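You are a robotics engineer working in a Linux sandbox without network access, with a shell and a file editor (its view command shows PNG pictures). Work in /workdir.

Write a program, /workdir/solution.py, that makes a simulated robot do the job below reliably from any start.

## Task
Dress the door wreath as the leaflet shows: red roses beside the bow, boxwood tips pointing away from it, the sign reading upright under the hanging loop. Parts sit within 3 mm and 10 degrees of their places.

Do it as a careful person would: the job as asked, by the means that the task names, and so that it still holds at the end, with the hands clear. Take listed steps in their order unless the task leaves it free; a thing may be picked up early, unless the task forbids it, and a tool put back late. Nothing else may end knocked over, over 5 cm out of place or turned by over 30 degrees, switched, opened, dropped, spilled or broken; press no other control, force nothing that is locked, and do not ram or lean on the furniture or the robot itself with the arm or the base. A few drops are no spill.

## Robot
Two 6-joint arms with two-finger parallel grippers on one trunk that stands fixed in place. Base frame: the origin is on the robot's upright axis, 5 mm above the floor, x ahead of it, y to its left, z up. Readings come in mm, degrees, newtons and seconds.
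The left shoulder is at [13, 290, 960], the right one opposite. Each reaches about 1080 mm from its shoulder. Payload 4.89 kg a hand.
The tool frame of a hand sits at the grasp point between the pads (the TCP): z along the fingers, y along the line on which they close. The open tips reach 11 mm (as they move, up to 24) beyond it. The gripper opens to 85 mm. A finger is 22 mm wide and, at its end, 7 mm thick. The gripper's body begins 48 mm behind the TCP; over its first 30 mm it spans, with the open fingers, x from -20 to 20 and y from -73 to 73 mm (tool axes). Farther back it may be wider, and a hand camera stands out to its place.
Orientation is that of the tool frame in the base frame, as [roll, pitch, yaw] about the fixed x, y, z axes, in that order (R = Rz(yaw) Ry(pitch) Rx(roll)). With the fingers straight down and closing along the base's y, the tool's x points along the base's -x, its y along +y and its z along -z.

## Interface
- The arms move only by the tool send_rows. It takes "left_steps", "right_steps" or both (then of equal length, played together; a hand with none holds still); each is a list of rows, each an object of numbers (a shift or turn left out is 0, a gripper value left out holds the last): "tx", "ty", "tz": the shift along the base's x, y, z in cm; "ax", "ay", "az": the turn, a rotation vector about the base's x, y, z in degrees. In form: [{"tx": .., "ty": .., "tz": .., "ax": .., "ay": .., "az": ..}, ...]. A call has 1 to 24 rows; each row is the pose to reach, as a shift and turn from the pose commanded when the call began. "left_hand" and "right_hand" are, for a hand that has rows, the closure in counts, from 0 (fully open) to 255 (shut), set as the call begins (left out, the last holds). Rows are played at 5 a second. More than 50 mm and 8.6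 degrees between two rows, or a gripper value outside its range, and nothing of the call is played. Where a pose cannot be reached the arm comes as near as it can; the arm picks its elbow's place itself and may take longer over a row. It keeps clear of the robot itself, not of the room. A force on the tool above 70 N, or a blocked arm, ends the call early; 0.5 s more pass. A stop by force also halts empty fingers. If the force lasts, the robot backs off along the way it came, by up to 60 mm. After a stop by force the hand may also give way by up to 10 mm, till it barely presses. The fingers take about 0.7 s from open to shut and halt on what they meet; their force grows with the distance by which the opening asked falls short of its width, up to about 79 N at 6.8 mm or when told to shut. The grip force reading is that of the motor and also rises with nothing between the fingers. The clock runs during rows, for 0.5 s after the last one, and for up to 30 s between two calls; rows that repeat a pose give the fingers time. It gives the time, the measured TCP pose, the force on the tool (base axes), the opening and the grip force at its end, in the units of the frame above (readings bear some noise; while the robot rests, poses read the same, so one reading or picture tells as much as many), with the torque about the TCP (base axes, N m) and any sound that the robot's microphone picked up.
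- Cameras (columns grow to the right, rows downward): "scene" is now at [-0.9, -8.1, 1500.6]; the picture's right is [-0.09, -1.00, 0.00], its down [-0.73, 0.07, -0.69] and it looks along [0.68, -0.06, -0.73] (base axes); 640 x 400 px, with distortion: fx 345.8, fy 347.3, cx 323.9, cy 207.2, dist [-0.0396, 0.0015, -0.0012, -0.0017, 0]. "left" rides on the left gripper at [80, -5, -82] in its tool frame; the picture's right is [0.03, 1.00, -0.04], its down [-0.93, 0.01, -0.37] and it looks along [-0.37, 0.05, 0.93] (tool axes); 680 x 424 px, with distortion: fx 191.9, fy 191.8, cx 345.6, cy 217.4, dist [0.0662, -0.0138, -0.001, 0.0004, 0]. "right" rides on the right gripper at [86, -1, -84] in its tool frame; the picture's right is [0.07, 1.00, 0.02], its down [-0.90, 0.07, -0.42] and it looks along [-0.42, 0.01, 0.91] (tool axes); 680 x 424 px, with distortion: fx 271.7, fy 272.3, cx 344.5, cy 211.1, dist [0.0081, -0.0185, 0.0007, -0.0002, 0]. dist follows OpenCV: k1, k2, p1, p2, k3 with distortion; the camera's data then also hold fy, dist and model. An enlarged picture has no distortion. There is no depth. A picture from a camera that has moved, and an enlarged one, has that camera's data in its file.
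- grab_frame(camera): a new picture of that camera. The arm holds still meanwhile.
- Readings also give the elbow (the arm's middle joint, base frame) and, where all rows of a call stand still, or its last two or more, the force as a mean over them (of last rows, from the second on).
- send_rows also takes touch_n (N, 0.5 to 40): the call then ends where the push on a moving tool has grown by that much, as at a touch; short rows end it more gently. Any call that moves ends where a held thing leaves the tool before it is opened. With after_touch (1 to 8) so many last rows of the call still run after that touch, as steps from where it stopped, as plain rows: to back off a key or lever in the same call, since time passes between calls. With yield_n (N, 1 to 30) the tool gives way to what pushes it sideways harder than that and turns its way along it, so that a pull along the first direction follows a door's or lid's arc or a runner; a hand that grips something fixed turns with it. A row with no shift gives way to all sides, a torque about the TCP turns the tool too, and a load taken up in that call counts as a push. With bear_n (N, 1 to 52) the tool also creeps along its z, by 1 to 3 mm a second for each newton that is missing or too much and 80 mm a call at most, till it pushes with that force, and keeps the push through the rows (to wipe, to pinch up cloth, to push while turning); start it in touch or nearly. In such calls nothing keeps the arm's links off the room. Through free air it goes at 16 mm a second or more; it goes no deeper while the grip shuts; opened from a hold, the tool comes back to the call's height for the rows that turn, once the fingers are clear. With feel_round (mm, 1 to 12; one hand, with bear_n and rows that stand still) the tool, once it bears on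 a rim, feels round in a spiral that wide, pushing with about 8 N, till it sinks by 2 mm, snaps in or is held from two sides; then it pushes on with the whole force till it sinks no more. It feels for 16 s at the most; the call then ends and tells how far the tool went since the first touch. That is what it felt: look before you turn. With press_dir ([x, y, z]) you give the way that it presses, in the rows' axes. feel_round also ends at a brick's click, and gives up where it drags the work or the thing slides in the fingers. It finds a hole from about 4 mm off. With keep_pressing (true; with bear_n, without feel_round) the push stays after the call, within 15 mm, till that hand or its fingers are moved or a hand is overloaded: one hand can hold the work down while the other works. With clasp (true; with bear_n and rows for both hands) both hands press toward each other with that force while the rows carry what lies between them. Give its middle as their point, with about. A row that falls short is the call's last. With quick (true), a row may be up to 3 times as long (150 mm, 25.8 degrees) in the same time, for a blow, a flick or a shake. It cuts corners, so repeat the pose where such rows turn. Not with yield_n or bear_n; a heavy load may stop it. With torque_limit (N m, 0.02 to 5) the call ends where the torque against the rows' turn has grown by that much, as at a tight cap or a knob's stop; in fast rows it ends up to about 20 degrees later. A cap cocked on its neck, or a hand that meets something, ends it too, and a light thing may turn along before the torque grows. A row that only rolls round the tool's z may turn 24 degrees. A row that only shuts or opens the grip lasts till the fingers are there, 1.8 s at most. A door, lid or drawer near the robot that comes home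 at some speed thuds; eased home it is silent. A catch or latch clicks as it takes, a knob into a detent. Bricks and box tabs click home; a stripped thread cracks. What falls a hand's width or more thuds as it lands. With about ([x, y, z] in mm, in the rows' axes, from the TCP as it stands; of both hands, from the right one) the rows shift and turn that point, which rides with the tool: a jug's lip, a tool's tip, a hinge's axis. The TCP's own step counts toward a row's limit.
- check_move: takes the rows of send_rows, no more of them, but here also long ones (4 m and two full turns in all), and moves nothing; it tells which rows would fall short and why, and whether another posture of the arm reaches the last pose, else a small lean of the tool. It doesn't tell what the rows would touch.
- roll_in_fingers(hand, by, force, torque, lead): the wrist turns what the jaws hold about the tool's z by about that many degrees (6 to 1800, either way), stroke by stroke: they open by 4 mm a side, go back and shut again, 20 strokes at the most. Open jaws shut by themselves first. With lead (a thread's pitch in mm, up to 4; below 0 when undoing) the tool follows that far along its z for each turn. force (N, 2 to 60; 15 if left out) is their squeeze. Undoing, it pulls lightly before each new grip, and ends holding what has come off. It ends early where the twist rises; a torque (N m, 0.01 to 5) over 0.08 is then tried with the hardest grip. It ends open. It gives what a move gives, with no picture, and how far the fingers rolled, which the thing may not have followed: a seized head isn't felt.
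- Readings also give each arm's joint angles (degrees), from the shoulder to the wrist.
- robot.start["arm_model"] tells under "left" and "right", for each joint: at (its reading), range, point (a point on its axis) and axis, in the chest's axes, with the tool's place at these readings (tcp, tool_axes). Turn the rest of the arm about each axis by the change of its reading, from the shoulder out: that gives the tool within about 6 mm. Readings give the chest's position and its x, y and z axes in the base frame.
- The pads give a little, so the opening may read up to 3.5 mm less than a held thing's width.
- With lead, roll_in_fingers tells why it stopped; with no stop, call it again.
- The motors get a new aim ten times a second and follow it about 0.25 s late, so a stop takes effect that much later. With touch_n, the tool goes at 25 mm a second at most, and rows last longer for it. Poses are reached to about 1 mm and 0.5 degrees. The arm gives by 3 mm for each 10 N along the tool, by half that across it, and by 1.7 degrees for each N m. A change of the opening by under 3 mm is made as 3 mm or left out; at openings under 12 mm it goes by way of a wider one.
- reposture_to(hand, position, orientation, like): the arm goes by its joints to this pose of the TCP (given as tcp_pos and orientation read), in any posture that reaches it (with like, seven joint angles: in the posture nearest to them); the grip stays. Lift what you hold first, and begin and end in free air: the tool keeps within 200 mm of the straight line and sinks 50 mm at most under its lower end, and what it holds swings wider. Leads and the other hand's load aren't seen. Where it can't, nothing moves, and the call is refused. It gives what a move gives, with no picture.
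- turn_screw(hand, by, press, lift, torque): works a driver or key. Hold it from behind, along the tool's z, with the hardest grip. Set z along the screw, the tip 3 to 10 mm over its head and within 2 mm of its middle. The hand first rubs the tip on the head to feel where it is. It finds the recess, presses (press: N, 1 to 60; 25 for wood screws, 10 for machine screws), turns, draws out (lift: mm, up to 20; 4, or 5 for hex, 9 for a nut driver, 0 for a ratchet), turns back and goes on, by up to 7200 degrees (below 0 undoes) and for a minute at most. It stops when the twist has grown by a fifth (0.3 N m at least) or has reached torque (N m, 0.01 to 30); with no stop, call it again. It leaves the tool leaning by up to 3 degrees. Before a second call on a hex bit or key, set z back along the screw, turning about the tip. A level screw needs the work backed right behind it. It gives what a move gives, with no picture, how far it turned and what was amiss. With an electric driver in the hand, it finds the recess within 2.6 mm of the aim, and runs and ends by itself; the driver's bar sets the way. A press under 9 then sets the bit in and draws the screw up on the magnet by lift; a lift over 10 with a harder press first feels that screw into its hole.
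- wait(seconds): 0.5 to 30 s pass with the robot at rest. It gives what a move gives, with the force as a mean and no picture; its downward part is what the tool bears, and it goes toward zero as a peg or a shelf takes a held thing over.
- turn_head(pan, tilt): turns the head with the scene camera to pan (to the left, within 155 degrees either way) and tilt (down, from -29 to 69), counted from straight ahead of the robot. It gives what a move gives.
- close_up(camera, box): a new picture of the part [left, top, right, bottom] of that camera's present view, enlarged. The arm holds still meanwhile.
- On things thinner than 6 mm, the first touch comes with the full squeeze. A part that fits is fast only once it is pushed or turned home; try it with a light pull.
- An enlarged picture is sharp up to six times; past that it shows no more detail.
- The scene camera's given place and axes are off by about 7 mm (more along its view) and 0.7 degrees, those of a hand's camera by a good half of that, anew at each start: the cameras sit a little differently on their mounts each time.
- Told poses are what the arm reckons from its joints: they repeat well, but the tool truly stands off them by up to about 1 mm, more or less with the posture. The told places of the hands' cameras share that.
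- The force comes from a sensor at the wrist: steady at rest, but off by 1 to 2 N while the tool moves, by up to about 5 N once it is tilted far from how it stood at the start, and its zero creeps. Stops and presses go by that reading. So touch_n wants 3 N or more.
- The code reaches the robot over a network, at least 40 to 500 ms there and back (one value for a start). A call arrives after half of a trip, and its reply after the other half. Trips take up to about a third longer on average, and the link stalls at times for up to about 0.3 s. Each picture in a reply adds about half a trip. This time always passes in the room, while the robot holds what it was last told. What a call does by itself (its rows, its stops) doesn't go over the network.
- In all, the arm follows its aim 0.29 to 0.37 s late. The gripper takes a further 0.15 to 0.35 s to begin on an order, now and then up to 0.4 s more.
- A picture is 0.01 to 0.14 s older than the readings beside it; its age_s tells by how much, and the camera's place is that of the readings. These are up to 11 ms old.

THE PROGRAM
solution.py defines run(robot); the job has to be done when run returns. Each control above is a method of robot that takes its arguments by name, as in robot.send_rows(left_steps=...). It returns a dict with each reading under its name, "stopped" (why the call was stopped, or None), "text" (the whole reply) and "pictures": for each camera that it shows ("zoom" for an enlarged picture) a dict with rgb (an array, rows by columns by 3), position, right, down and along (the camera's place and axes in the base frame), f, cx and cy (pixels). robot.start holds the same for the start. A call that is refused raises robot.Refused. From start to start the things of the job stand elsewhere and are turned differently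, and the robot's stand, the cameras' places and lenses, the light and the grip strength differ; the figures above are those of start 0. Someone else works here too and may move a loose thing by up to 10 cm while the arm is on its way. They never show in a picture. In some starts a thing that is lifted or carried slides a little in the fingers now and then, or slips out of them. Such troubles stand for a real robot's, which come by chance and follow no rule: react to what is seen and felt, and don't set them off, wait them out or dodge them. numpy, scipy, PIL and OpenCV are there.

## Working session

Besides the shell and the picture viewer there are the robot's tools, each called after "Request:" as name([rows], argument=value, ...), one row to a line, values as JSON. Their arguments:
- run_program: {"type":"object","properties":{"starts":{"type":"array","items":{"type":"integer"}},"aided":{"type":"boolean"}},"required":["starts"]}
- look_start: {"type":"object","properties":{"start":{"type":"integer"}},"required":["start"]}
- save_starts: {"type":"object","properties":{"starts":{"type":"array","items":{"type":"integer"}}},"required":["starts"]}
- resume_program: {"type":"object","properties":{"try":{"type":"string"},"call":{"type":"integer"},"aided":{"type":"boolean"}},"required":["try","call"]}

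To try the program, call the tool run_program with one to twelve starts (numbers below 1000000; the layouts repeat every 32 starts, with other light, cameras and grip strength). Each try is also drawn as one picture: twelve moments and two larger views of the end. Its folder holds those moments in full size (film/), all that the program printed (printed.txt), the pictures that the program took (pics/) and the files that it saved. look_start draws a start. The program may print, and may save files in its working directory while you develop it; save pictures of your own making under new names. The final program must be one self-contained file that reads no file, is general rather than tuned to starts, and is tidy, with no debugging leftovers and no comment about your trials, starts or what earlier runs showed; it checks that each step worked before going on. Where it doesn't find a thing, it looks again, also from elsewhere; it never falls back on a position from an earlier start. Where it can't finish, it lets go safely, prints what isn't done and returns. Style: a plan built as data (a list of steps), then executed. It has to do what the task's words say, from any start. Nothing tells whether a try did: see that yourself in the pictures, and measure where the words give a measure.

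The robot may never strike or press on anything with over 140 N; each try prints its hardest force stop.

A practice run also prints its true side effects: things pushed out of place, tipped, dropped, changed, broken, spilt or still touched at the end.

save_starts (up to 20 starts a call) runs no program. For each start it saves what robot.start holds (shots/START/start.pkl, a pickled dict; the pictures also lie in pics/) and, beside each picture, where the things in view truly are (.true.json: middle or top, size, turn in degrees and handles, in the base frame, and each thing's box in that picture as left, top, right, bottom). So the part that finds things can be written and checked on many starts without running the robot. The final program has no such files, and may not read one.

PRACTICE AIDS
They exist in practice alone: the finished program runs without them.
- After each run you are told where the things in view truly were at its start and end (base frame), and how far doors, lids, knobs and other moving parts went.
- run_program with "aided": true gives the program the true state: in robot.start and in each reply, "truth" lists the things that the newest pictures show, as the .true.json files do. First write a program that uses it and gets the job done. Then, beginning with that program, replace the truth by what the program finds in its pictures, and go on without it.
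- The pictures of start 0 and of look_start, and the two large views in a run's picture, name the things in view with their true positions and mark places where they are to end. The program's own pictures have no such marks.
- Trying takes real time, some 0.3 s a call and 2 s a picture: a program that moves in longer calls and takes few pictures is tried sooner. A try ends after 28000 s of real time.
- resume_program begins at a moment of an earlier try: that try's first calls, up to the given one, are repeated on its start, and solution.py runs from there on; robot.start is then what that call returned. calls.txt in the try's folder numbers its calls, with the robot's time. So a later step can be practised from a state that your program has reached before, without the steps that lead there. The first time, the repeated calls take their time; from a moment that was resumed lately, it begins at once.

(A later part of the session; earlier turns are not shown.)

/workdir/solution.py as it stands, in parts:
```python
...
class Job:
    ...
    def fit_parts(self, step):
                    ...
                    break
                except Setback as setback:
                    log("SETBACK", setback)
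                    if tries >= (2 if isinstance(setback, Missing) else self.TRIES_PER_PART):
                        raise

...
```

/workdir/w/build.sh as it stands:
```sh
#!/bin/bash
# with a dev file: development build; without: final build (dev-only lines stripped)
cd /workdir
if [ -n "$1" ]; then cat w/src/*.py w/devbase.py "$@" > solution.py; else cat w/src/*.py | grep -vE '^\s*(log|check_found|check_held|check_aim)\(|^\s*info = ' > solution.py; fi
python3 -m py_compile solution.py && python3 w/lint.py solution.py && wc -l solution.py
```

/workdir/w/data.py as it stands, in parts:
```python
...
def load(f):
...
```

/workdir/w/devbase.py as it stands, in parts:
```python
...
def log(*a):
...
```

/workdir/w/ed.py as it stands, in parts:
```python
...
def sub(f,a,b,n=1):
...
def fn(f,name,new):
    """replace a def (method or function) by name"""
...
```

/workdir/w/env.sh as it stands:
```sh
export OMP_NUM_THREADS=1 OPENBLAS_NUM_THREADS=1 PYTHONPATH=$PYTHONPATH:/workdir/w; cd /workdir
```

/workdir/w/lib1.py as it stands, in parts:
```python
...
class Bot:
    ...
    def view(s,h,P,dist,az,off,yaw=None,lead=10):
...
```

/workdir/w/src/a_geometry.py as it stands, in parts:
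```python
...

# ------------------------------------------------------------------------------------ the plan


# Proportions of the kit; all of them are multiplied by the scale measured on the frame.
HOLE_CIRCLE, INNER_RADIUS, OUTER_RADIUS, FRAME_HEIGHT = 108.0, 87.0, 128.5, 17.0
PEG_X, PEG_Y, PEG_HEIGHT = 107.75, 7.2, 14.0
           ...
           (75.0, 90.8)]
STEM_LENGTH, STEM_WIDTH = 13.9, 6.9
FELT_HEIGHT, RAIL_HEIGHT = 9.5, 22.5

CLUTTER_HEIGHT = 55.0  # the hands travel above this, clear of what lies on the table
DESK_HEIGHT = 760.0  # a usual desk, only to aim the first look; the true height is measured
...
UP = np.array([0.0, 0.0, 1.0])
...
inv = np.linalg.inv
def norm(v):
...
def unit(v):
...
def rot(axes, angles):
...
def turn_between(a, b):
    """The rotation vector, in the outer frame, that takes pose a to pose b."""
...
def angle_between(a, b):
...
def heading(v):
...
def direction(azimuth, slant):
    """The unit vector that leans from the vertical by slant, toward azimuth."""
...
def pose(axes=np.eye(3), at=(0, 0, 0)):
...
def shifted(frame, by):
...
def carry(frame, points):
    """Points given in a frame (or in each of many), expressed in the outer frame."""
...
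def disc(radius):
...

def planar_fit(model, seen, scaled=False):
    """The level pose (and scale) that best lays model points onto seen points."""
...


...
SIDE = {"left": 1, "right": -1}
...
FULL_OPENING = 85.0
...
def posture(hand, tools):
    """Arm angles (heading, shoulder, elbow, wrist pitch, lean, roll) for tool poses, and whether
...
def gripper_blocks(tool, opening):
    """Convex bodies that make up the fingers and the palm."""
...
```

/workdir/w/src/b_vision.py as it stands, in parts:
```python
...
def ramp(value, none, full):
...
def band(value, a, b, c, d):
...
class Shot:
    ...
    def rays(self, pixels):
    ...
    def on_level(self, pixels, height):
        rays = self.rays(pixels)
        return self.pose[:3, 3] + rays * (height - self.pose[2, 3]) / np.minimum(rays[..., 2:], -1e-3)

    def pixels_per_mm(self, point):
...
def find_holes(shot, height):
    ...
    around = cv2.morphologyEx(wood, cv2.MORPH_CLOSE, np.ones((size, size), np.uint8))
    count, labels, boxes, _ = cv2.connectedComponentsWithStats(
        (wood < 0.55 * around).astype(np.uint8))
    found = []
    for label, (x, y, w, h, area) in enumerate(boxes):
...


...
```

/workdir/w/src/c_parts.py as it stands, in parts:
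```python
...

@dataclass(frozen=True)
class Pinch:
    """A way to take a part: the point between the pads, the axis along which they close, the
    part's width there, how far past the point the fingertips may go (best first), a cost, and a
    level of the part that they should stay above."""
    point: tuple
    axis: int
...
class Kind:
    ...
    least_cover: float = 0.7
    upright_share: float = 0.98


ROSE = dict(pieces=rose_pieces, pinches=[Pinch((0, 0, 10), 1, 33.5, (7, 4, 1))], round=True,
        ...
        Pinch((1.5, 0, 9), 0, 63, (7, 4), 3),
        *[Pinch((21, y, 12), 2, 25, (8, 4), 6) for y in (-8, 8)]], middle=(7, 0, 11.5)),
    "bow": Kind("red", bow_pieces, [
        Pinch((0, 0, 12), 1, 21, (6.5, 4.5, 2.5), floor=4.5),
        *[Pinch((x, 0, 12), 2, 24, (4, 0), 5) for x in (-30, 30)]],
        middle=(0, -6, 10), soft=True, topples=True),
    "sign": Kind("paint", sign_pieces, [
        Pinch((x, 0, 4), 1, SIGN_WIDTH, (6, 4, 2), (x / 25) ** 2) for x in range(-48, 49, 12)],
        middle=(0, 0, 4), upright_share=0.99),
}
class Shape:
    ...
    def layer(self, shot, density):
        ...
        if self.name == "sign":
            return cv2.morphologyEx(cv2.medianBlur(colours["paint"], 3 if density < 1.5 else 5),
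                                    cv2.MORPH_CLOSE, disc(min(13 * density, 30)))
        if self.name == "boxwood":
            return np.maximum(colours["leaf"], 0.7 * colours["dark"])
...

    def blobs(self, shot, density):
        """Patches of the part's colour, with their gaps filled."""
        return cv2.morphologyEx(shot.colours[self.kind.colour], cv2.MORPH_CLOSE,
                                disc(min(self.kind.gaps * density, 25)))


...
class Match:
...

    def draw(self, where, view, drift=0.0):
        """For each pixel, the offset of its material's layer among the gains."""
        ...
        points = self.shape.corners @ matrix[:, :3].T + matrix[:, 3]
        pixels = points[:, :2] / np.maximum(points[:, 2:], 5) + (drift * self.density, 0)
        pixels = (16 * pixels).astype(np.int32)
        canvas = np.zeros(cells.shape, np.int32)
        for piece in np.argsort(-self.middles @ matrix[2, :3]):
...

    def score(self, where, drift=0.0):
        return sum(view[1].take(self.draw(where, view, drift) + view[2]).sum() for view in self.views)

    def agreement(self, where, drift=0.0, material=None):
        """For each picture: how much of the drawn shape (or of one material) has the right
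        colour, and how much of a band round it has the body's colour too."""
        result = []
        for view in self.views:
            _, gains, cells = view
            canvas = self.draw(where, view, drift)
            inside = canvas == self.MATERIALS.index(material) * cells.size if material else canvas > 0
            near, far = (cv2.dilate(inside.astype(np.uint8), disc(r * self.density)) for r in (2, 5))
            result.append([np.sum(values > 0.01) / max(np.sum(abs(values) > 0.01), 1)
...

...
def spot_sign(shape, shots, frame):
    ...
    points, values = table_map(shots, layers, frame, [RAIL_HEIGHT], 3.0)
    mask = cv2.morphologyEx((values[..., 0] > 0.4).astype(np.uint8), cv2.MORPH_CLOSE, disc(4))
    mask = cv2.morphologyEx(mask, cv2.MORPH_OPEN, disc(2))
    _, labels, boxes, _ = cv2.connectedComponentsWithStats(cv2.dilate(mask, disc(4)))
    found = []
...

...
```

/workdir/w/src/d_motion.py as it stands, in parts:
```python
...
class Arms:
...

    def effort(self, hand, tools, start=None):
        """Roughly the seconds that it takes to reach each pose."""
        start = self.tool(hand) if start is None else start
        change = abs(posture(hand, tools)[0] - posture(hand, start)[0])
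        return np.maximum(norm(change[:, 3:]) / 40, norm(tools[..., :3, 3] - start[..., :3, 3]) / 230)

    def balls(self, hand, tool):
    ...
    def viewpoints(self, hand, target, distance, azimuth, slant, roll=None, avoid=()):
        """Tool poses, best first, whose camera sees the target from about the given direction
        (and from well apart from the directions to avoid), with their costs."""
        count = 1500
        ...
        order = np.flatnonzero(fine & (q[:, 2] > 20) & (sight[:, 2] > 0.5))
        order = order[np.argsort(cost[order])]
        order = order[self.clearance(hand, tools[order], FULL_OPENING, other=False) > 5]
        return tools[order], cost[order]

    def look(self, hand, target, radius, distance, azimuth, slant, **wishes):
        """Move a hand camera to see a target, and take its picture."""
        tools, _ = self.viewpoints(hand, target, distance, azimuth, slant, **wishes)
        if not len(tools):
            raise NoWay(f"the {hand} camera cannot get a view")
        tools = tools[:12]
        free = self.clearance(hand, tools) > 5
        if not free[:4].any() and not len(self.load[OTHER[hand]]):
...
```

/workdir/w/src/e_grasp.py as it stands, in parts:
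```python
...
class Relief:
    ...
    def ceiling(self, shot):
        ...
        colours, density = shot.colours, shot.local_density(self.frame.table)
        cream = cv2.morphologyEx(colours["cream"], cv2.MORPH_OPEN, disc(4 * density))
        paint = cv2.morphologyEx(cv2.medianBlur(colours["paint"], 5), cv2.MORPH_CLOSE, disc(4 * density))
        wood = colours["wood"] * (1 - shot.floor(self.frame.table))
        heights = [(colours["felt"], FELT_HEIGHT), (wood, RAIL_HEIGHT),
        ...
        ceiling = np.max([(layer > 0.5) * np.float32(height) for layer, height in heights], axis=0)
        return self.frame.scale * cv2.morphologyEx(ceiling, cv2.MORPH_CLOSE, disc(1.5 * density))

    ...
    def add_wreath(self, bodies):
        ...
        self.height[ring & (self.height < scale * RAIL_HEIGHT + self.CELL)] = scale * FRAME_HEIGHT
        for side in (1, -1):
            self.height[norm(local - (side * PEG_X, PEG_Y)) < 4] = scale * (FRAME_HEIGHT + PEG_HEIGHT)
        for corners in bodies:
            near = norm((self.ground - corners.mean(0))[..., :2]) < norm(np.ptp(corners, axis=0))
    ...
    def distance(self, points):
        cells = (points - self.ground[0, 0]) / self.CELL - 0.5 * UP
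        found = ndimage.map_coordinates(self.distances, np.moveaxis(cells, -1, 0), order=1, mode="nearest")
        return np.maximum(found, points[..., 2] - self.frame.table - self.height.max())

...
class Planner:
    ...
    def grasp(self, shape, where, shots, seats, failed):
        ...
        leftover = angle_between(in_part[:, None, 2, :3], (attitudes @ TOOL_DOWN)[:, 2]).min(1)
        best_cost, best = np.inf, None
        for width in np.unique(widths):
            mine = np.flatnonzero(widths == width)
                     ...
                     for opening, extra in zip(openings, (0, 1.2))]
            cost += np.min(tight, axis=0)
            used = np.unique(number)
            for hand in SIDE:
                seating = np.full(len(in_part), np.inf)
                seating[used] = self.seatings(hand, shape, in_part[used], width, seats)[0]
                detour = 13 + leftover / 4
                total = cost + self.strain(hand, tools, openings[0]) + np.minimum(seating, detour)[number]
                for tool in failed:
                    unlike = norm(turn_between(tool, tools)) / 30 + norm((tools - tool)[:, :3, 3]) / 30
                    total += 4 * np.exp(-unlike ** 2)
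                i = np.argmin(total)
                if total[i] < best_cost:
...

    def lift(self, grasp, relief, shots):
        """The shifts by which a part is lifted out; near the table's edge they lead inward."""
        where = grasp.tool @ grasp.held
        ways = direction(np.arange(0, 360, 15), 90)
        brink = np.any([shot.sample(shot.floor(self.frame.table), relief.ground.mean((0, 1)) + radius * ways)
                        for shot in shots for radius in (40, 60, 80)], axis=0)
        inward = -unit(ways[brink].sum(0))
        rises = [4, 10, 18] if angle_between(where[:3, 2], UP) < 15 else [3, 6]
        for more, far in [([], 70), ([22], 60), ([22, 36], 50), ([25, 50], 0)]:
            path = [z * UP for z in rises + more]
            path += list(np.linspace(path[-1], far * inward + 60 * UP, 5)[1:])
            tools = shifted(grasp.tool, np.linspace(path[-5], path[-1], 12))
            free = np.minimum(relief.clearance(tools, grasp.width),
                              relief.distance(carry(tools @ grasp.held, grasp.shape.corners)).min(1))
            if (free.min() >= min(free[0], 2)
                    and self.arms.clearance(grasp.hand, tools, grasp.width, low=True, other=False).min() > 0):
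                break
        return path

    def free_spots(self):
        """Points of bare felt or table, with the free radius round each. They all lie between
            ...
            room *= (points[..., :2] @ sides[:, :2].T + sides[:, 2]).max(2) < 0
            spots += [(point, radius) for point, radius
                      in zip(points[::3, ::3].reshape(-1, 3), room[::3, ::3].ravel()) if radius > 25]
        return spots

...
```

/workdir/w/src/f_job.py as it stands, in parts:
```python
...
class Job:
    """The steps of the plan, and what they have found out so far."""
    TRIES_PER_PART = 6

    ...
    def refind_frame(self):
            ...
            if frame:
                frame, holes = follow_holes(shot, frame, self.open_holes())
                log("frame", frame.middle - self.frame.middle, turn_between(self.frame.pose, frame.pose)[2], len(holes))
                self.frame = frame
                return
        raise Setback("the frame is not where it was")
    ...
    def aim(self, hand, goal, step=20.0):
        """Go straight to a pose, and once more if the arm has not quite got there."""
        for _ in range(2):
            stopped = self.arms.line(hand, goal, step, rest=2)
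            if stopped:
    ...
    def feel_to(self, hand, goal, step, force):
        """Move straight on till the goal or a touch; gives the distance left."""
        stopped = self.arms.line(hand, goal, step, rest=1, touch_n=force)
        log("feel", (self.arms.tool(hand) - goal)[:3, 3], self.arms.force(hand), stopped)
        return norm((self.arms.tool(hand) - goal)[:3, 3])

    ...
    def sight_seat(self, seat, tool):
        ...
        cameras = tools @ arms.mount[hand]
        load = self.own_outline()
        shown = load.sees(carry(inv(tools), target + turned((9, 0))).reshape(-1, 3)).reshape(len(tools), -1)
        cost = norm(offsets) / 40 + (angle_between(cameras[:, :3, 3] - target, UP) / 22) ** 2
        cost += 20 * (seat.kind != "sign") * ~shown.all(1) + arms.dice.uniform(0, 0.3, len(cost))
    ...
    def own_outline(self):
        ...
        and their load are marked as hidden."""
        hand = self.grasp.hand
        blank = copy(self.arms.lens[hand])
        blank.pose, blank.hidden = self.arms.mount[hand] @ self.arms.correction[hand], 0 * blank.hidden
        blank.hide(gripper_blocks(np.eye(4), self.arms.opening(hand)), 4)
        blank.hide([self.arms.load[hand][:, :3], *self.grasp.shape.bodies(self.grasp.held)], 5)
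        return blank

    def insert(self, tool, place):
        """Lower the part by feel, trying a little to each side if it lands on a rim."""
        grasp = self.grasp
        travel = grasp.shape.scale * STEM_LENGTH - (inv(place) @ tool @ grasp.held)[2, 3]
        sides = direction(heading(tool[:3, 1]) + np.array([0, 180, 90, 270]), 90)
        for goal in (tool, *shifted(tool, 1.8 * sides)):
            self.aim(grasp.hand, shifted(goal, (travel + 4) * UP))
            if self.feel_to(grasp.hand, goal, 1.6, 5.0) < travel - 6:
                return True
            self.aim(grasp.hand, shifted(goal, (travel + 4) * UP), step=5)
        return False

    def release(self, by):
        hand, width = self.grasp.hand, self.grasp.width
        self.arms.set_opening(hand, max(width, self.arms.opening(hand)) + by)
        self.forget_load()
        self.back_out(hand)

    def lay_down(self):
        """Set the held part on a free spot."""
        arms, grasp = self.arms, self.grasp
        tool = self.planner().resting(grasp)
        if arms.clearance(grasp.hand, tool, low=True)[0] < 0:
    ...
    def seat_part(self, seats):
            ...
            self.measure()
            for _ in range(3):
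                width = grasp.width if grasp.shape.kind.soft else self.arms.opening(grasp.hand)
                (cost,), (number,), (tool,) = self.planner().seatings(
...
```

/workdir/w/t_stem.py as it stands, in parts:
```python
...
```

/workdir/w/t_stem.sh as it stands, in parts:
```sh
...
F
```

```bash
. /workdir/w/env.sh
python3 - <<'E'
from ed import *
fn('f','insert','''
    def insert(self, tool, place):
        """Lower the part into its place by feel. If it lands on a rim, it is tried a little to
        each side; if it sticks in the hole's mouth, it is pushed on, then tried a little turned."""
        hand, shape = self.grasp.hand, self.grasp.shape
        travel = shape.scale * STEM_LENGTH - (inv(place) @ tool @ self.grasp.held)[2, 3]
        sides = 1.8 * direction(heading(tool[:3, 1]) + np.array([0, 180, 90, 270]), 90)
        trials, twists = [(shift, 0) for shift in (0, *sides)], list(shape.kind.twists)
        while trials:
            shift, twist = trials.pop(0)
            goal = shifted(place @ pose(rot("z", twist)) @ inv(place) @ tool, shift)
            self.aim(hand, shifted(goal, (travel + 4) * UP))
            depth = travel - self.feel_to(hand, goal, 1.6, 5.0)
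            if MOUTH_DEPTH < depth < GUIDED_DEPTH:
                depth = travel - self.feel_to(hand, goal, 1.2, 8.0)
            if depth >= GUIDED_DEPTH:
                return True
            self.aim(hand, shifted(goal, (travel + 4) * UP), step=5)
            if depth > MOUTH_DEPTH and twists:
                trials.insert(0, (shift, twists.pop()))
        return False
''')
sub('a','STEM_LENGTH, STEM_WIDTH = 13.9, 6.9\n','STEM_LENGTH, STEM_WIDTH = 13.9, 6.9\n')
sub('a','CLUTTER_HEIGHT = 55.0 ','MOUTH_DEPTH = 1.2  # a stem that goes this deep has found its hole\nGUIDED_DEPTH = 6.0  # and from here on it slides home by itself\nCLUTTER_HEIGHT = 55.0 ')
sub('f','TRIES_PER_PART = 6','TRIES_PER_PART = 8')
sub('f','''        for _ in range(2):
            self.measure()''','''        for _ in range(3):
            self.measure()''')
sub('c','''@dataclass(frozen=True)
class Kind:
''','''@dataclass(frozen=True)
class Kind:
    """A kind of part: how it looks, how it may be taken, and how it behaves. Patches of its colour
    have gaps of up to so many mm; a pose counts when least_cover of its outline has that colour,
    and as upright when that scores upright_share of the best. Twists help where it sticks."""
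''')
sub('c','''    upright_share: float = 0.98
''','''    upright_share: float = 0.98
    twists: tuple = ()
''')
sub('c','''for y in (-8, 8)]], middle=(7, 0, 11.5)),''','''for y in (-8, 8)]],
        middle=(7, 0, 11.5), twists=(4, -4)),''')
sub('c','soft=True, topples=True),','soft=True, topples=True, twists=(4, -4)),')
sub('c','middle=(0, 0, 4), upright_share=0.99),','middle=(0, 0, 4), upright_share=0.99, twists=(0.6, -0.6)),')
# unused parameters
sub('c','def draw(self, where, view, drift=0.0):','def draw(self, where, view):')
sub('c','''        pixels = points[:, :2] / np.maximum(points[:, 2:], 5) + (drift * self.density, 0)
        pixels = (16 * pixels).astype(np.int32)
''','''        pixels = (16 * points[:, :2] / np.maximum(points[:, 2:], 5)).astype(np.int32)
''')
sub('c','''    def score(self, where, drift=0.0):
        return sum(view[1].take(self.draw(where, view, drift) + view[2]).sum() for view in self.views)

    def agreement(self, where, drift=0.0, material=None):
        """For each picture: how much of the drawn shape (or of one material) has the right
        colour, and how much of a band round it has the body's colour too."""
''','''    def score(self, where):
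        return sum(view[1].take(self.draw(where, view) + view[2]).sum() for view in self.views)

    def agreement(self, where):
        """For each picture: how much of the drawn shape has the right colour, and how much of a
        band round it has the body's colour too."""
''')
sub('c','''            canvas = self.draw(where, view, drift)
            inside = canvas == self.MATERIALS.index(material) * cells.size if material else canvas > 0
''','''            canvas = self.draw(where, view)
            inside = canvas > 0
''')
E
grep -n "drift\|material=" w/src/*.py; w/build.sh; awk 'length>100{print FILENAME":"FNR": "$0}' w/src/*.py | grep -vE ':\s+(log\(|info = )'
```

```text
w/src/c_parts.py:435:    same drift. Gives the pose and how many of the views agree with it."""
unused []
unused local find_holes {'count'}
unused local refind_frame {'holes'}
unused local feel_to {'stopped'}
long lines [333, 398, 412, 414, 667, 810, 811, 845, 847, 921, 986, 1125, 1159, 1300, 1306, 1326, 1375, 1377, 1449, 1466, 1482, 1504, 1540, 1610, 1617, 1630, 1632, 1638, 1648, 1657, 1659, 1681, 1722, 1731, 1789, 1888, 1962, 2047, 2068, 2113, 2145, 2231]
2250 solution.py
w/src/b_vision.py:50:         return self.pose[:3, 3] + rays * (height - self.pose[2, 3]) / np.minimum(rays[..., 2:], -1e-3)
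w/src/b_vision.py:115:             "red": band(hue - 6 * ramp(vivid, 0.55, 0.68), -52, -36, 10, 17) * ramp(vivid, 0.2, 0.36),
w/src/b_vision.py:129:         wood = cv2.morphologyEx((self.colours["wood"] > 0.3).astype(np.uint8), cv2.MORPH_CLOSE, disc(2))
w/src/b_vision.py:131:         return wood * (cv2.distanceTransform((~core).astype(np.uint8), cv2.DIST_L2, 5) < 1.15 * wide)
w/src/c_parts.py:47:     knot = np.vstack([block((-7.5, 7.5), (-8, 8), (2, 17.5)), block((-5, 5), (-10.5, 10.5), (2, 17.5)),
w/src/c_parts.py:190:         body, wood, dark = (layer - stale * np.maximum(layer + 0.3, 0) for layer in (body, wood, dark))
w/src/c_parts.py:191:         wood -= 1.1 * np.maximum(cv2.morphologyEx(wood, cv2.MORPH_OPEN, disc(7.5 * self.density)), 0)
w/src/c_parts.py:225:             near, far = (cv2.dilate(inside.astype(np.uint8), disc(r * self.density)) for r in (2, 5))
w/src/c_parts.py:227:                            for values in (gains.take(canvas + cells)[inside], gains[1][far > near])])
w/src/c_parts.py:301:     score *= (2.0 if shape.name == "bow" else 1.0) * ramp(norm((points - frame.middle)[..., :2]), 800, 450)
w/src/c_parts.py:367:     lead = np.mean([lettering(shape, shot, where) - lettering(shape, shot, reverse) for shot in shots])
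w/src/d_motion.py:40:         room = np.where(points[..., 0] < 300, np.inf, np.minimum(beyond, self.stand_distance(points)))
w/src/d_motion.py:74:         return np.maximum(norm(change[:, 3:]) / 40, norm(tools[..., :3, 3] - start[..., :3, 3]) / 230)
w/src/d_motion.py:216:         sight = unit(wish + self.dice.normal(size=(count, 3)) * self.dice.uniform(0, 0.6, (count, 1)))
w/src/d_motion.py:222:         cost = angle_between(sight, wish) / 6 + 0.5 * self.effort(hand, tools) + (away / distance - 1) * 3
w/src/d_motion.py:242:         self.go(hand, tools[np.argmax(free)], opening=None if len(self.load[hand]) else FULL_OPENING)
w/src/d_motion.py:291:             tools = pose(axes, spot - 28 * UP - sight * away[:, None]) @ pose(at=-self.mount[onlooker][:3, 3])
w/src/d_motion.py:293:                            for there in [*shown, *halfway(shown), *shifted(shown[::3], 50 * UP)]], axis=0)
w/src/e_grasp.py:20:         paint = cv2.morphologyEx(cv2.medianBlur(colours["paint"], 5), cv2.MORPH_CLOSE, disc(4 * density))
w/src/e_grasp.py:37:             ceilings = [np.maximum(self.ceiling(shot), 99.0 * mask) for shot, mask in zip(close, own)]
w/src/e_grasp.py:53:             self.height[norm(local - (side * PEG_X, PEG_Y)) < 4] = scale * (FRAME_HEIGHT + PEG_HEIGHT)
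w/src/e_grasp.py:75:         found = ndimage.map_coordinates(self.distances, np.moveaxis(cells, -1, 0), order=1, mode="nearest")
w/src/e_grasp.py:111:             tips = pose(base @ rot("ZY", (flip, swivel)), point) @ pose(at=(aside, 0, shape.scale * depth))
w/src/e_grasp.py:181:             skewed = pivots[:, None] @ pose(rot("x", skews)) @ (inv(pivots) @ in_part[mine])[:, None]
w/src/e_grasp.py:188:             tools, cost, number, shut = (values[shut > -9] for values in (tools, cost, number, shut))
w/src/e_grasp.py:201:                 total = cost + self.strain(hand, tools, openings[0]) + np.minimum(seating, detour)[number]
w/src/e_grasp.py:203:                     unlike = norm(turn_between(tool, tools)) / 30 + norm((tools - tool)[:, :3, 3]) / 30
w/src/e_grasp.py:209:                                  openings[np.argmin(tight, axis=0)[i]], (seating < detour)[number[i]])
w/src/e_grasp.py:221:         brink = np.any([shot.sample(shot.floor(self.frame.table), relief.ground.mean((0, 1)) + radius * ways)
w/src/e_grasp.py:230:                               relief.distance(carry(tools @ grasp.held, grasp.shape.corners)).min(1))
w/src/e_grasp.py:232:                     and self.arms.clearance(grasp.hand, tools, grasp.width, low=True, other=False).min() > 0):
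w/src/e_grasp.py:254:                       in zip(points[::3, ::3].reshape(-1, 3), room[::3, ::3].ravel()) if radius > 25]
w/src/e_grasp.py:295:             places.append((20 * abs(axes[:, 2] @ grasp.held[:3, 0]) - 10, self.perches(grasp, axes)))
w/src/e_grasp.py:304:             total += crowding(relief.distance(carry(tools @ grasp.held, grasp.shape.corners)).min(1), -2)
w/src/f_job.py:52:         ahead = np.mean([arms.tool(hand)[:3, 3] for hand in SIDE], axis=0) * (1, 1, 0) + DESK_HEIGHT * UP
w/src/f_job.py:153:             shots = self.views(middle, shape.radius + 50, 190, [(110, 42), (0, 42), (-110, 42), (0, 0)])
w/src/f_job.py:230:         _, moved = climb(lambda v: match.score(shifted(where, np.clip(v, -8, 8))), 4 * np.eye(3)[:2], 60)
w/src/f_job.py:318:         shown = load.sees(carry(inv(tools), target + turned((9, 0))).reshape(-1, 3)).reshape(len(tools), -1)
w/src/f_job.py:340:         blank.pose, blank.hidden = self.arms.mount[hand] @ self.arms.correction[hand], 0 * blank.hidden
w/src/f_job.py:385:         """Bring the held part to one of the seats; gives that seat, or None if this hold won't do."""
w/src/f_job.py:418:         score, level = match.refine(match.refine(place, free=Match.UPRIGHT)[1], -0.4, free=Match.UPRIGHT)
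w/src/f_job.py:506:                 self.feel_to(self.grasp.hand, shifted(tool, (self.frame.table - tool[2, 3]) * UP), 5, 4)
```

```bash
. /workdir/w/env.sh; cp -r w/src w/src_before_tidy; python3 - <<'E'
from ed import *
sub('a','''def planar_fit(''','''def closed(layer, radius):
    """A layer without the gaps that are narrower than a disc."""
    return cv2.morphologyEx(layer, cv2.MORPH_CLOSE, disc(radius))


def opened(layer, radius):
    """A layer without the patches that are narrower than a disc."""
    return cv2.morphologyEx(layer, cv2.MORPH_OPEN, disc(radius))


def planar_fit(''')
sub('a','''-- the plan


# Prop''','''-- the plan

# Prop''')
# b
sub('b','''        rays = self.rays(pixels)
        return self.pose[:3, 3] + rays * (height - self.pose[2, 3]) / np.minimum(rays[..., 2:], -1e-3)
''','''        eye, rays = self.pose[:3, 3], self.rays(pixels)
        return eye + rays * (height - eye[2]) / np.minimum(rays[..., 2:], -1e-3)
''')
sub('b','''            "red": band(hue - 6 * ramp(vivid, 0.55, 0.68), -52, -36, 10, 17) * ramp(vivid, 0.2, 0.36),
''','''            "red": (band(hue - 6 * ramp(vivid, 0.55, 0.68), -52, -36, 10, 17)
                    * ramp(vivid, 0.2, 0.36)),
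''')
sub('b','''        wood = cv2.morphologyEx((self.colours["wood"] > 0.3).astype(np.uint8), cv2.MORPH_CLOSE, disc(2))
        core = cv2.distanceTransform(wood * (1 - self.hidden), cv2.DIST_L2, 5) > wide
        return wood * (cv2.distanceTransform((~core).astype(np.uint8), cv2.DIST_L2, 5) < 1.15 * wide)
''','''        wood = closed((self.colours["wood"] > 0.3).astype(np.uint8), 2)
        rest = cv2.distanceTransform(wood * (1 - self.hidden), cv2.DIST_L2, 5) <= wide
        return wood * (cv2.distanceTransform(rest.astype(np.uint8), cv2.DIST_L2, 5) < 1.15 * wide)
''')
sub('b','''    count, labels, boxes, _ = cv2.connectedComponentsWithStats(
        (wood < 0.55 * around).astype(np.uint8))
''','''    dark = (wood < 0.55 * around).astype(np.uint8)
    _, labels, boxes, _ = cv2.connectedComponentsWithStats(dark)
''')
# c
sub('c','''    knot = np.vstack([block((-7.5, 7.5), (-8, 8), (2, 17.5)), block((-5, 5), (-10.5, 10.5), (2, 17.5)),
                      block((-5, 5), (-8, 8), (0, 19.5))])
''','''    knot = np.vstack([block((-7.5, 7.5), (-8, 8), (2, 17.5)), block((-5, 5), (-8, 8), (0, 19.5)),
                      block((-5, 5), (-10.5, 10.5), (2, 17.5))])
''')
sub('c','''            return cv2.morphologyEx(cv2.medianBlur(colours["paint"], 3 if density < 1.5 else 5),
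                                    cv2.MORPH_CLOSE, disc(min(13 * density, 30)))
''','''            paint = cv2.medianBlur(colours["paint"], 3 if density < 1.5 else 5)
            return closed(paint, min(13 * density, 30))
''')
sub('c','''        return cv2.morphologyEx(shot.colours[self.kind.colour], cv2.MORPH_CLOSE,
                                disc(min(self.kind.gaps * density, 25)))
''','''        return closed(shot.colours[self.kind.colour], min(self.kind.gaps * density, 25))
''')
sub('c','''        body, wood, dark = (layer - stale * np.maximum(layer + 0.3, 0) for layer in (body, wood, dark))
        wood -= 1.1 * np.maximum(cv2.morphologyEx(wood, cv2.MORPH_OPEN, disc(7.5 * self.density)), 0)
''','''        for layer in (body, wood, dark):
            layer -= stale * np.maximum(layer + 0.3, 0)
        wood -= 1.1 * np.maximum(opened(wood, 7.5 * self.density), 0)
''')
sub('c','''            inside = canvas > 0
            near, far = (cv2.dilate(inside.astype(np.uint8), disc(r * self.density)) for r in (2, 5))
            result.append([np.sum(values > 0.01) / max(np.sum(abs(values) > 0.01), 1)
                           for values in (gains.take(canvas + cells)[inside], gains[1][far > near])])
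''','''            drawn = (canvas > 0).astype(np.uint8)
            near, far = (cv2.dilate(drawn, disc(radius * self.density)) for radius in (2, 5))
            inside, outside = gains.take(canvas + cells)[drawn > 0], gains[1][far > near]
            result.append([np.sum(values > 0.01) / max(np.sum(abs(values) > 0.01), 1)
                           for values in (inside, outside)])
''')
sub('c','''    score *= (2.0 if shape.name == "bow" else 1.0) * ramp(norm((points - frame.middle)[..., :2]), 800, 450)
''','''    score *= 2.0 if shape.name == "bow" else 1.0
    score *= ramp(norm((points - frame.middle)[..., :2]), 800, 450)
''')
sub('c','''    mask = cv2.morphologyEx((values[..., 0] > 0.4).astype(np.uint8), cv2.MORPH_CLOSE, disc(4))
    mask = cv2.morphologyEx(mask, cv2.MORPH_OPEN, disc(2))
''','''    mask = opened(closed((values[..., 0] > 0.4).astype(np.uint8), 4), 2)
''')
sub('c','''    lead = np.mean([lettering(shape, shot, where) - lettering(shape, shot, reverse) for shot in shots])
''','''    lead = np.mean([lettering(shape, shot, where) - lettering(shape, shot, reverse)
                    for shot in shots])
''')
# d
sub('d','''        room = np.where(points[..., 0] < 300, np.inf, np.minimum(beyond, self.stand_distance(points)))
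''','''        ahead = points[..., 0] >= 300
        room = np.where(ahead, np.minimum(beyond, self.stand_distance(points)), np.inf)
''')
sub('d','''    def effort(self, hand, tools, start=None):''','''    def effort(self, hand, tools):''')
sub('d','''        start = self.tool(hand) if start is None else start
        change = abs(posture(hand, tools)[0] - posture(hand, start)[0])
        return np.maximum(norm(change[:, 3:]) / 40, norm(tools[..., :3, 3] - start[..., :3, 3]) / 230)
''','''        wrist = (posture(hand, tools)[0] - self.angles(hand))[:, 3:]
        return np.maximum(norm(wrist) / 40, norm((tools - self.tool(hand))[:, :3, 3]) / 230)
''')
sub('d','''        sight = unit(wish + self.dice.normal(size=(count, 3)) * self.dice.uniform(0, 0.6, (count, 1)))
''','''        scatter = self.dice.normal(size=(count, 3)) * self.dice.uniform(0, 0.6, (count, 1))
        sight = unit(wish + scatter)
''')
sub('d','''        cost = angle_between(sight, wish) / 6 + 0.5 * self.effort(hand, tools) + (away / distance - 1) * 3
''','''        cost = angle_between(sight, wish) / 6 + self.effort(hand, tools) / 2 + 3 * away / distance
''')
sub('d','''        (and from well apart from the directions to avoid), with their costs."""''','''        (and from well apart from the directions to avoid)."""''')
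sub('d','''        order = order[np.argsort(cost[order])]
        order = order[self.clearance(hand, tools[order], FULL_OPENING, other=False) > 5]
        return tools[order], cost[order]
''','''        tools = tools[order[np.argsort(cost[order])]]
        return tools[self.clearance(hand, tools, FULL_OPENING, other=False) > 5]
''')
sub('d','''        tools, _ = self.viewpoints(hand, target, distance, azimuth, slant, **wishes)
''','''        tools = self.viewpoints(hand, target, distance, azimuth, slant, **wishes)[:12]
''')
sub('d','''        tools = tools[:12]
''','')
sub('d','''        self.go(hand, tools[np.argmax(free)], opening=None if len(self.load[hand]) else FULL_OPENING)
''','''        opening = None if len(self.load[hand]) else FULL_OPENING
        self.go(hand, tools[np.argmax(free)], opening=opening)
''')
sub('d','''            tools = pose(axes, spot - 28 * UP - sight * away[:, None]) @ pose(at=-self.mount[onlooker][:3, 3])
            free = np.min([self.clearance(onlooker, tools, FULL_OPENING, other=there)
                           for there in [*shown, *halfway(shown), *shifted(shown[::3], 50 * UP)]], axis=0)
''','''            cameras = pose(axes, spot - 28 * UP - sight * away[:, None])
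            tools = cameras @ pose(at=-self.mount[onlooker][:3, 3])
            passed = [*shown, *halfway(shown), *shifted(shown[::3], 50 * UP)]
            free = np.min([self.clearance(onlooker, tools, FULL_OPENING, other=there)
                           for there in passed], axis=0)
''')
# e
sub('e','''        cream = cv2.morphologyEx(colours["cream"], cv2.MORPH_OPEN, disc(4 * density))
        paint = cv2.morphologyEx(cv2.medianBlur(colours["paint"], 5), cv2.MORPH_CLOSE, disc(4 * density))
''','''        cream = opened(colours["cream"], 4 * density)
        paint = closed(cv2.medianBlur(colours["paint"], 5), 4 * density)
''')
sub('e','cv2.morphologyEx(ceiling, cv2.MORPH_CLOSE, disc(1.5 * density))','closed(ceiling, 1.5 * density)')
sub('e','''            ceilings = [np.maximum(self.ceiling(shot), 99.0 * mask) for shot, mask in zip(close, own)]
''','''            ceilings = [np.maximum(self.ceiling(shot), 99.0 * mask)
                        for shot, mask in zip(close, own)]
''')
sub('e','''        for side in (1, -1):
            self.height[norm(local - (side * PEG_X, PEG_Y)) < 4] = scale * (FRAME_HEIGHT + PEG_HEIGHT)
''','''        for peg in [(PEG_X, PEG_Y), (-PEG_X, PEG_Y)]:
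            self.height[norm(local - peg) < 4] = scale * (FRAME_HEIGHT + PEG_HEIGHT)
''')
sub('e','''        cells = (points - self.ground[0, 0]) / self.CELL - 0.5 * UP
        found = ndimage.map_coordinates(self.distances, np.moveaxis(cells, -1, 0), order=1, mode="nearest")
''','''        cells = np.moveaxis((points - self.ground[0, 0]) / self.CELL - 0.5 * UP, -1, 0)
        found = ndimage.map_coordinates(self.distances, cells, order=1, mode="nearest")
''')
sub('e','''            tips = pose(base @ rot("ZY", (flip, swivel)), point) @ pose(at=(aside, 0, shape.scale * depth))
''','''            tips = (pose(base @ rot("ZY", (flip, swivel)), point)
                    @ pose(at=(aside, 0, shape.scale * depth)))
''')
sub('e','''            skewed = pivots[:, None] @ pose(rot("x", skews)) @ (inv(pivots) @ in_part[mine])[:, None]
''','''            beyond = inv(pivots) @ in_part[mine]
            skewed = pivots[:, None] @ pose(rot("x", skews)) @ beyond[:, None]
''')
sub('e','''            tools, cost, number, shut = (values[shut > -9] for values in (tools, cost, number, shut))
''','''            live = shut > -9
            tools, cost, number, shut = tools[live], cost[live], number[live], shut[live]
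''')
sub('e','''            cost += np.min(tight, axis=0)
            used = np.unique(number)
''','''            cost += np.min(tight, axis=0)
            used, chosen = np.unique(number), openings[np.argmin(tight, axis=0)]
''')
sub('e','''                detour = 13 + leftover / 4
                total = cost + self.strain(hand, tools, openings[0]) + np.minimum(seating, detour)[number]
                for tool in failed:
                    unlike = norm(turn_between(tool, tools)) / 30 + norm((tools - tool)[:, :3, 3]) / 30
                    total += 4 * np.exp(-unlike ** 2)
''','''                total = cost + self.strain(hand, tools, openings[0])
                total += np.minimum(seating, detour)[number]
                for tool in failed:
                    unlike = norm(turn_between(tool, tools)) + norm((tools - tool)[:, :3, 3])
                    total += 4 * np.exp(-(unlike / 30) ** 2)
''')
sub('e','''        best_cost, best = np.inf, None
''','''        detour = 13 + leftover / 4
        best_cost, best = np.inf, None
''')
sub('e','''                                 openings[np.argmin(tight, axis=0)[i]], (seating < detour)[number[i]])''','''                                 chosen[i], (seating < detour)[number[i]])''')
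fn('e','lift','''
    def lift(self, grasp, relief, shots):
        """The shifts by which a part is lifted out; near the table's edge they lead inward."""
        where = grasp.tool @ grasp.held
        spot, ways = relief.ground.mean((0, 1)), direction(np.arange(0, 360, 15), 90)
        brink = np.any([shot.sample(shot.floor(self.frame.table), spot + radius * ways)
                        for shot in shots for radius in (40, 60, 80)], axis=0)
        inward = -unit(ways[brink].sum(0))
        rises = [4, 10, 18] if angle_between(where[:3, 2], UP) < 15 else [3, 6]
        for more, far in [([], 70), ([22], 60), ([22, 36], 50), ([25, 50], 0)]:
            path = [z * UP for z in rises + more]
            path += list(np.linspace(path[-1], far * inward + 60 * UP, 5)[1:])
            tools = shifted(grasp.tool, np.linspace(path[-5], path[-1], 12))
            part = carry(tools @ grasp.held, grasp.shape.corners)
            free = np.minimum(relief.clearance(tools, grasp.width), relief.distance(part).min(1))
            arm_free = self.arms.clearance(grasp.hand, tools, grasp.width, low=True, other=False)
            if free.min() >= min(free[0], 2) and arm_free.min() > 0:
                break
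        return path
''')
sub('e','''            spots += [(point, radius) for point, radius
                      in zip(points[::3, ::3].reshape(-1, 3), room[::3, ::3].ravel()) if radius > 25]
''','''            points, room = points[::3, ::3], room[::3, ::3]
            spots += zip(points[room > 25], room[room > 25])
''')
sub('e','''            places.append((20 * abs(axes[:, 2] @ grasp.held[:3, 0]) - 10, self.perches(grasp, axes)))
''','''            slope = abs(axes[:, 2] @ grasp.held[:3, 0])
            places.append((20 * slope - 10, self.perches(grasp, axes)))
''')
sub('e','''            total += crowding(relief.distance(carry(tools @ grasp.held, grasp.shape.corners)).min(1), -2)
''','''            part = carry(tools @ grasp.held, grasp.shape.corners)
            total += crowding(relief.distance(part).min(1), -2)
''')
# f
sub('f','''        ahead = np.mean([arms.tool(hand)[:3, 3] for hand in SIDE], axis=0) * (1, 1, 0) + DESK_HEIGHT * UP
''','''        ahead = np.append(np.mean([arms.tool(hand)[:2, 3] for hand in SIDE], axis=0), DESK_HEIGHT)
''')
sub('f','''            shots = self.views(middle, shape.radius + 50, 190, [(110, 42), (0, 42), (-110, 42), (0, 0)])
''','''            shots = self.views(middle, shape.radius + 50, 190,
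                               [(110, 42), (0, 42), (-110, 42), (0, 0)])
''')
sub('f','''        _, moved = climb(lambda v: match.score(shifted(where, np.clip(v, -8, 8))), 4 * np.eye(3)[:2], 60)
''','''        steps = 4 * np.eye(3)[:2]
        _, moved = climb(lambda v: match.score(shifted(where, np.clip(v, -8, 8))), steps, 60)
''')
sub('f','''        load = self.own_outline()
        shown = load.sees(carry(inv(tools), target + turned((9, 0))).reshape(-1, 3)).reshape(len(tools), -1)
''','''        shown = self.own_outline().sees(carry(inv(tools), target + turned((9, 0))))
''')
sub('f','''        hand = self.grasp.hand
        blank = copy(self.arms.lens[hand])
        blank.pose, blank.hidden = self.arms.mount[hand] @ self.arms.correction[hand], 0 * blank.hidden
        blank.hide(gripper_blocks(np.eye(4), self.arms.opening(hand)), 4)
        blank.hide([self.arms.load[hand][:, :3], *self.grasp.shape.bodies(self.grasp.held)], 5)
''','''        arms, hand = self.arms, self.grasp.hand
        blank = copy(arms.lens[hand])
        blank.pose, blank.hidden = arms.mount[hand] @ arms.correction[hand], 0 * blank.hidden
        blank.hide(gripper_blocks(np.eye(4), arms.opening(hand)), 4)
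        blank.hide([arms.load[hand][:, :3], *self.grasp.shape.bodies(self.grasp.held)], 5)
''')
sub('f','''"""Bring the held part to one of the seats; gives that seat, or None if this hold won't do."""''','''"""Bring the held part to one of the seats: that seat, or None if this hold won't do."""''')
sub('f','''        score, level = match.refine(match.refine(place, free=Match.UPRIGHT)[1], -0.4, free=Match.UPRIGHT)
''','''        _, level = match.refine(place, free=Match.UPRIGHT)
        score, level = match.refine(level, -0.4, free=Match.UPRIGHT)
''')
sub('f','''                self.feel_to(self.grasp.hand, shifted(tool, (self.frame.table - tool[2, 3]) * UP), 5, 4)
''','''                down = shifted(tool, (self.frame.table - tool[2, 3]) * UP)
                self.feel_to(self.grasp.hand, down, 5.0, 4.0)
''')
sub('f','''                frame, holes = follow_holes(shot, frame, self.open_holes())
                log("frame", frame.middle - self.frame.middle, turn_between(self.frame.pose, frame.pose)[2], len(holes))
                self.frame = frame
''','''                info = self.frame
                self.frame, _ = follow_holes(shot, frame, self.open_holes())
                log("frame", self.frame.middle - info.middle, turn_between(info.pose, self.frame.pose)[2], len(_))
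''')
sub('f','''        stopped = self.arms.line(hand, goal, step, rest=1, touch_n=force)
        log("feel", (self.arms.tool(hand) - goal)[:3, 3], self.arms.force(hand), stopped)
''','''        self.arms.line(hand, goal, step, touch_n=force)
        log("feel", (self.arms.tool(hand) - goal)[:3, 3], self.arms.force(hand), self.arms.state["stopped"])
''')
E
w/build.sh; grep -n "morphologyEx" w/src/*.py; grep -n "effort(\|viewpoints(" w/src/*.py w/*.py | head
```

```text
unused []
long lines []
2273 solution.py
w/src/a_geometry.py:184:    return cv2.morphologyEx(layer, cv2.MORPH_CLOSE, disc(radius))
w/src/a_geometry.py:189:    return cv2.morphologyEx(layer, cv2.MORPH_OPEN, disc(radius))
w/src/b_vision.py:204:    around = cv2.morphologyEx(wood, cv2.MORPH_CLOSE, np.ones((size, size), np.uint8))
w/src/d_motion.py:71:    def effort(self, hand, tools):
w/src/d_motion.py:211:    def viewpoints(self, hand, target, distance, azimuth, slant, roll=None, avoid=()):
w/src/d_motion.py:223:        cost = angle_between(sight, wish) / 6 + self.effort(hand, tools) / 2 + 3 * away / distance
w/src/d_motion.py:234:        tools = self.viewpoints(hand, target, distance, azimuth, slant, **wishes)[:12]
```

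```bash
. /workdir/w/env.sh; python3 - <<'E'
from ed import *
sub('f','''            except Setback as setback:
                reason = setback
                log("STEP SETBACK", setback)
''','''            except Exception as trouble:  # whatever it is, the hands have to end up safe
                reason = trouble
                log("STEP SETBACK", trouble if isinstance(trouble, Setback) else traceback.format_exc()[-900:])
''')
E
w/build.sh && cp solution.py w/final_a.py; w/build.sh w/dev_full.py; timeout 300 python3 w/t_plan.py 017_start50 179 boxwood rest | tail -5; timeout 250 sh w/t_stem.sh 2>&1 | tail -3
```

```text
unused []
long lines []
2273 solution.py
2352 solution.py
boxwood 014_start25 151 3 3 [7.5 0.2]
boxwood 015_start33 163 3 47 [-0.7 -0.6]
boxwood 015_start38 139 4 47 [-1.  -3.4]Traceback (most recent call last):
  File "/workdir/w/t_plan.py", line 25, in <module>
    g=P.grasp(sh,W,S,seats,[]); log('time',time.time()-t0,g.lift)
  File "/workdir/w/src/e_grasp.py", line 173, in grasp
    relief = Relief(where[:3, 3], self.frame).carve(self.overview, shots, shape.bodies(where))
                    ~~~~~^^^^^^^
TypeError: 'NoneType' object is not subscriptable
```

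```bash
. /workdir/w/env.sh; timeout 300 python3 w/t_plan.py 017_start50 175 boxwood rest | tail -6 | cut -c1-200; timeout 250 sh w/t_stem.sh 2>&1 | head -12 | cut -c1-200
```

```text
locate boxwood [420 -166 756] 28.1 [81 93 86 89] [4.9 8.2 4.3 9.0]
grasp right 2.6 [1.9 6.6 0.1 0.7 2.0] tilt 13.0 hold 12.0 50 63 True [0.0 0.0]
time 1.7 [[0.0 0.0 3.0] [0.0 0.0 6.0] [0.0 0.0 19.5] [0.0 0.0 33.0] [0.0 0.0 46.5] [0.0 0.0 60]]
rest 7.5 [-286 -21.2 7.0] tilt 10.0 lean 2.0
berry 16 mean [ 1.8 -0.  -0.2  0.8  0.1 -0.   0.   0.4] rms [2.3 0.5 0.6 1.1 0.6 0.4 0.5 0.9] [ 0  0  0  0 16]
bow 11 mean [ 0.5  0.4  0.7  0.8 -0.6  0.8  0.8 -0.2] rms [0.9 1.2 1.5 0.9 2.1 1.8 1.6 0.9] [ 0  0  0  0 11]
boxwood 54 mean [ 0.5  0.  -0.1  0.9 -0.1  0.  -0.2  0.3] rms [2.7 0.7 0.8 1.2 0.7 0.7 0.7 0.7] [ 1  1  0  2 52]
cream 16 mean [ 1.8 -0.1 -0.2  0.8  0.  -0.1  0.   0.3] rms [2.2 0.6 0.7 1.  0.6 0.6 0.4 0.7] [ 0  0  0  0 16]
red 32 mean [ 0.3  0.   0.1  1.  -0.4 -0.1  0.1  0.4] rms [1.5 0.6 0.5 1.3 0.9 0.5 0.4 0.8] [ 0  0  0  9 23]
red 014_start14 52 3 49 [-1.  -1.9]
red 014_start14 74 3 49 [-1.5 -1.9]
red 014_start14 96 3 49 [-2.1 -2.1]
red 014_start14 123 3 49 [-3.1 -1. ]
boxwood 014_start25 157 1 3 [17.3 69.1]
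boxwood 014_start3 122 0 36 [84.1 84.1]
bow 015_start46 37 4 17 [ 1.3 -4.7]
```

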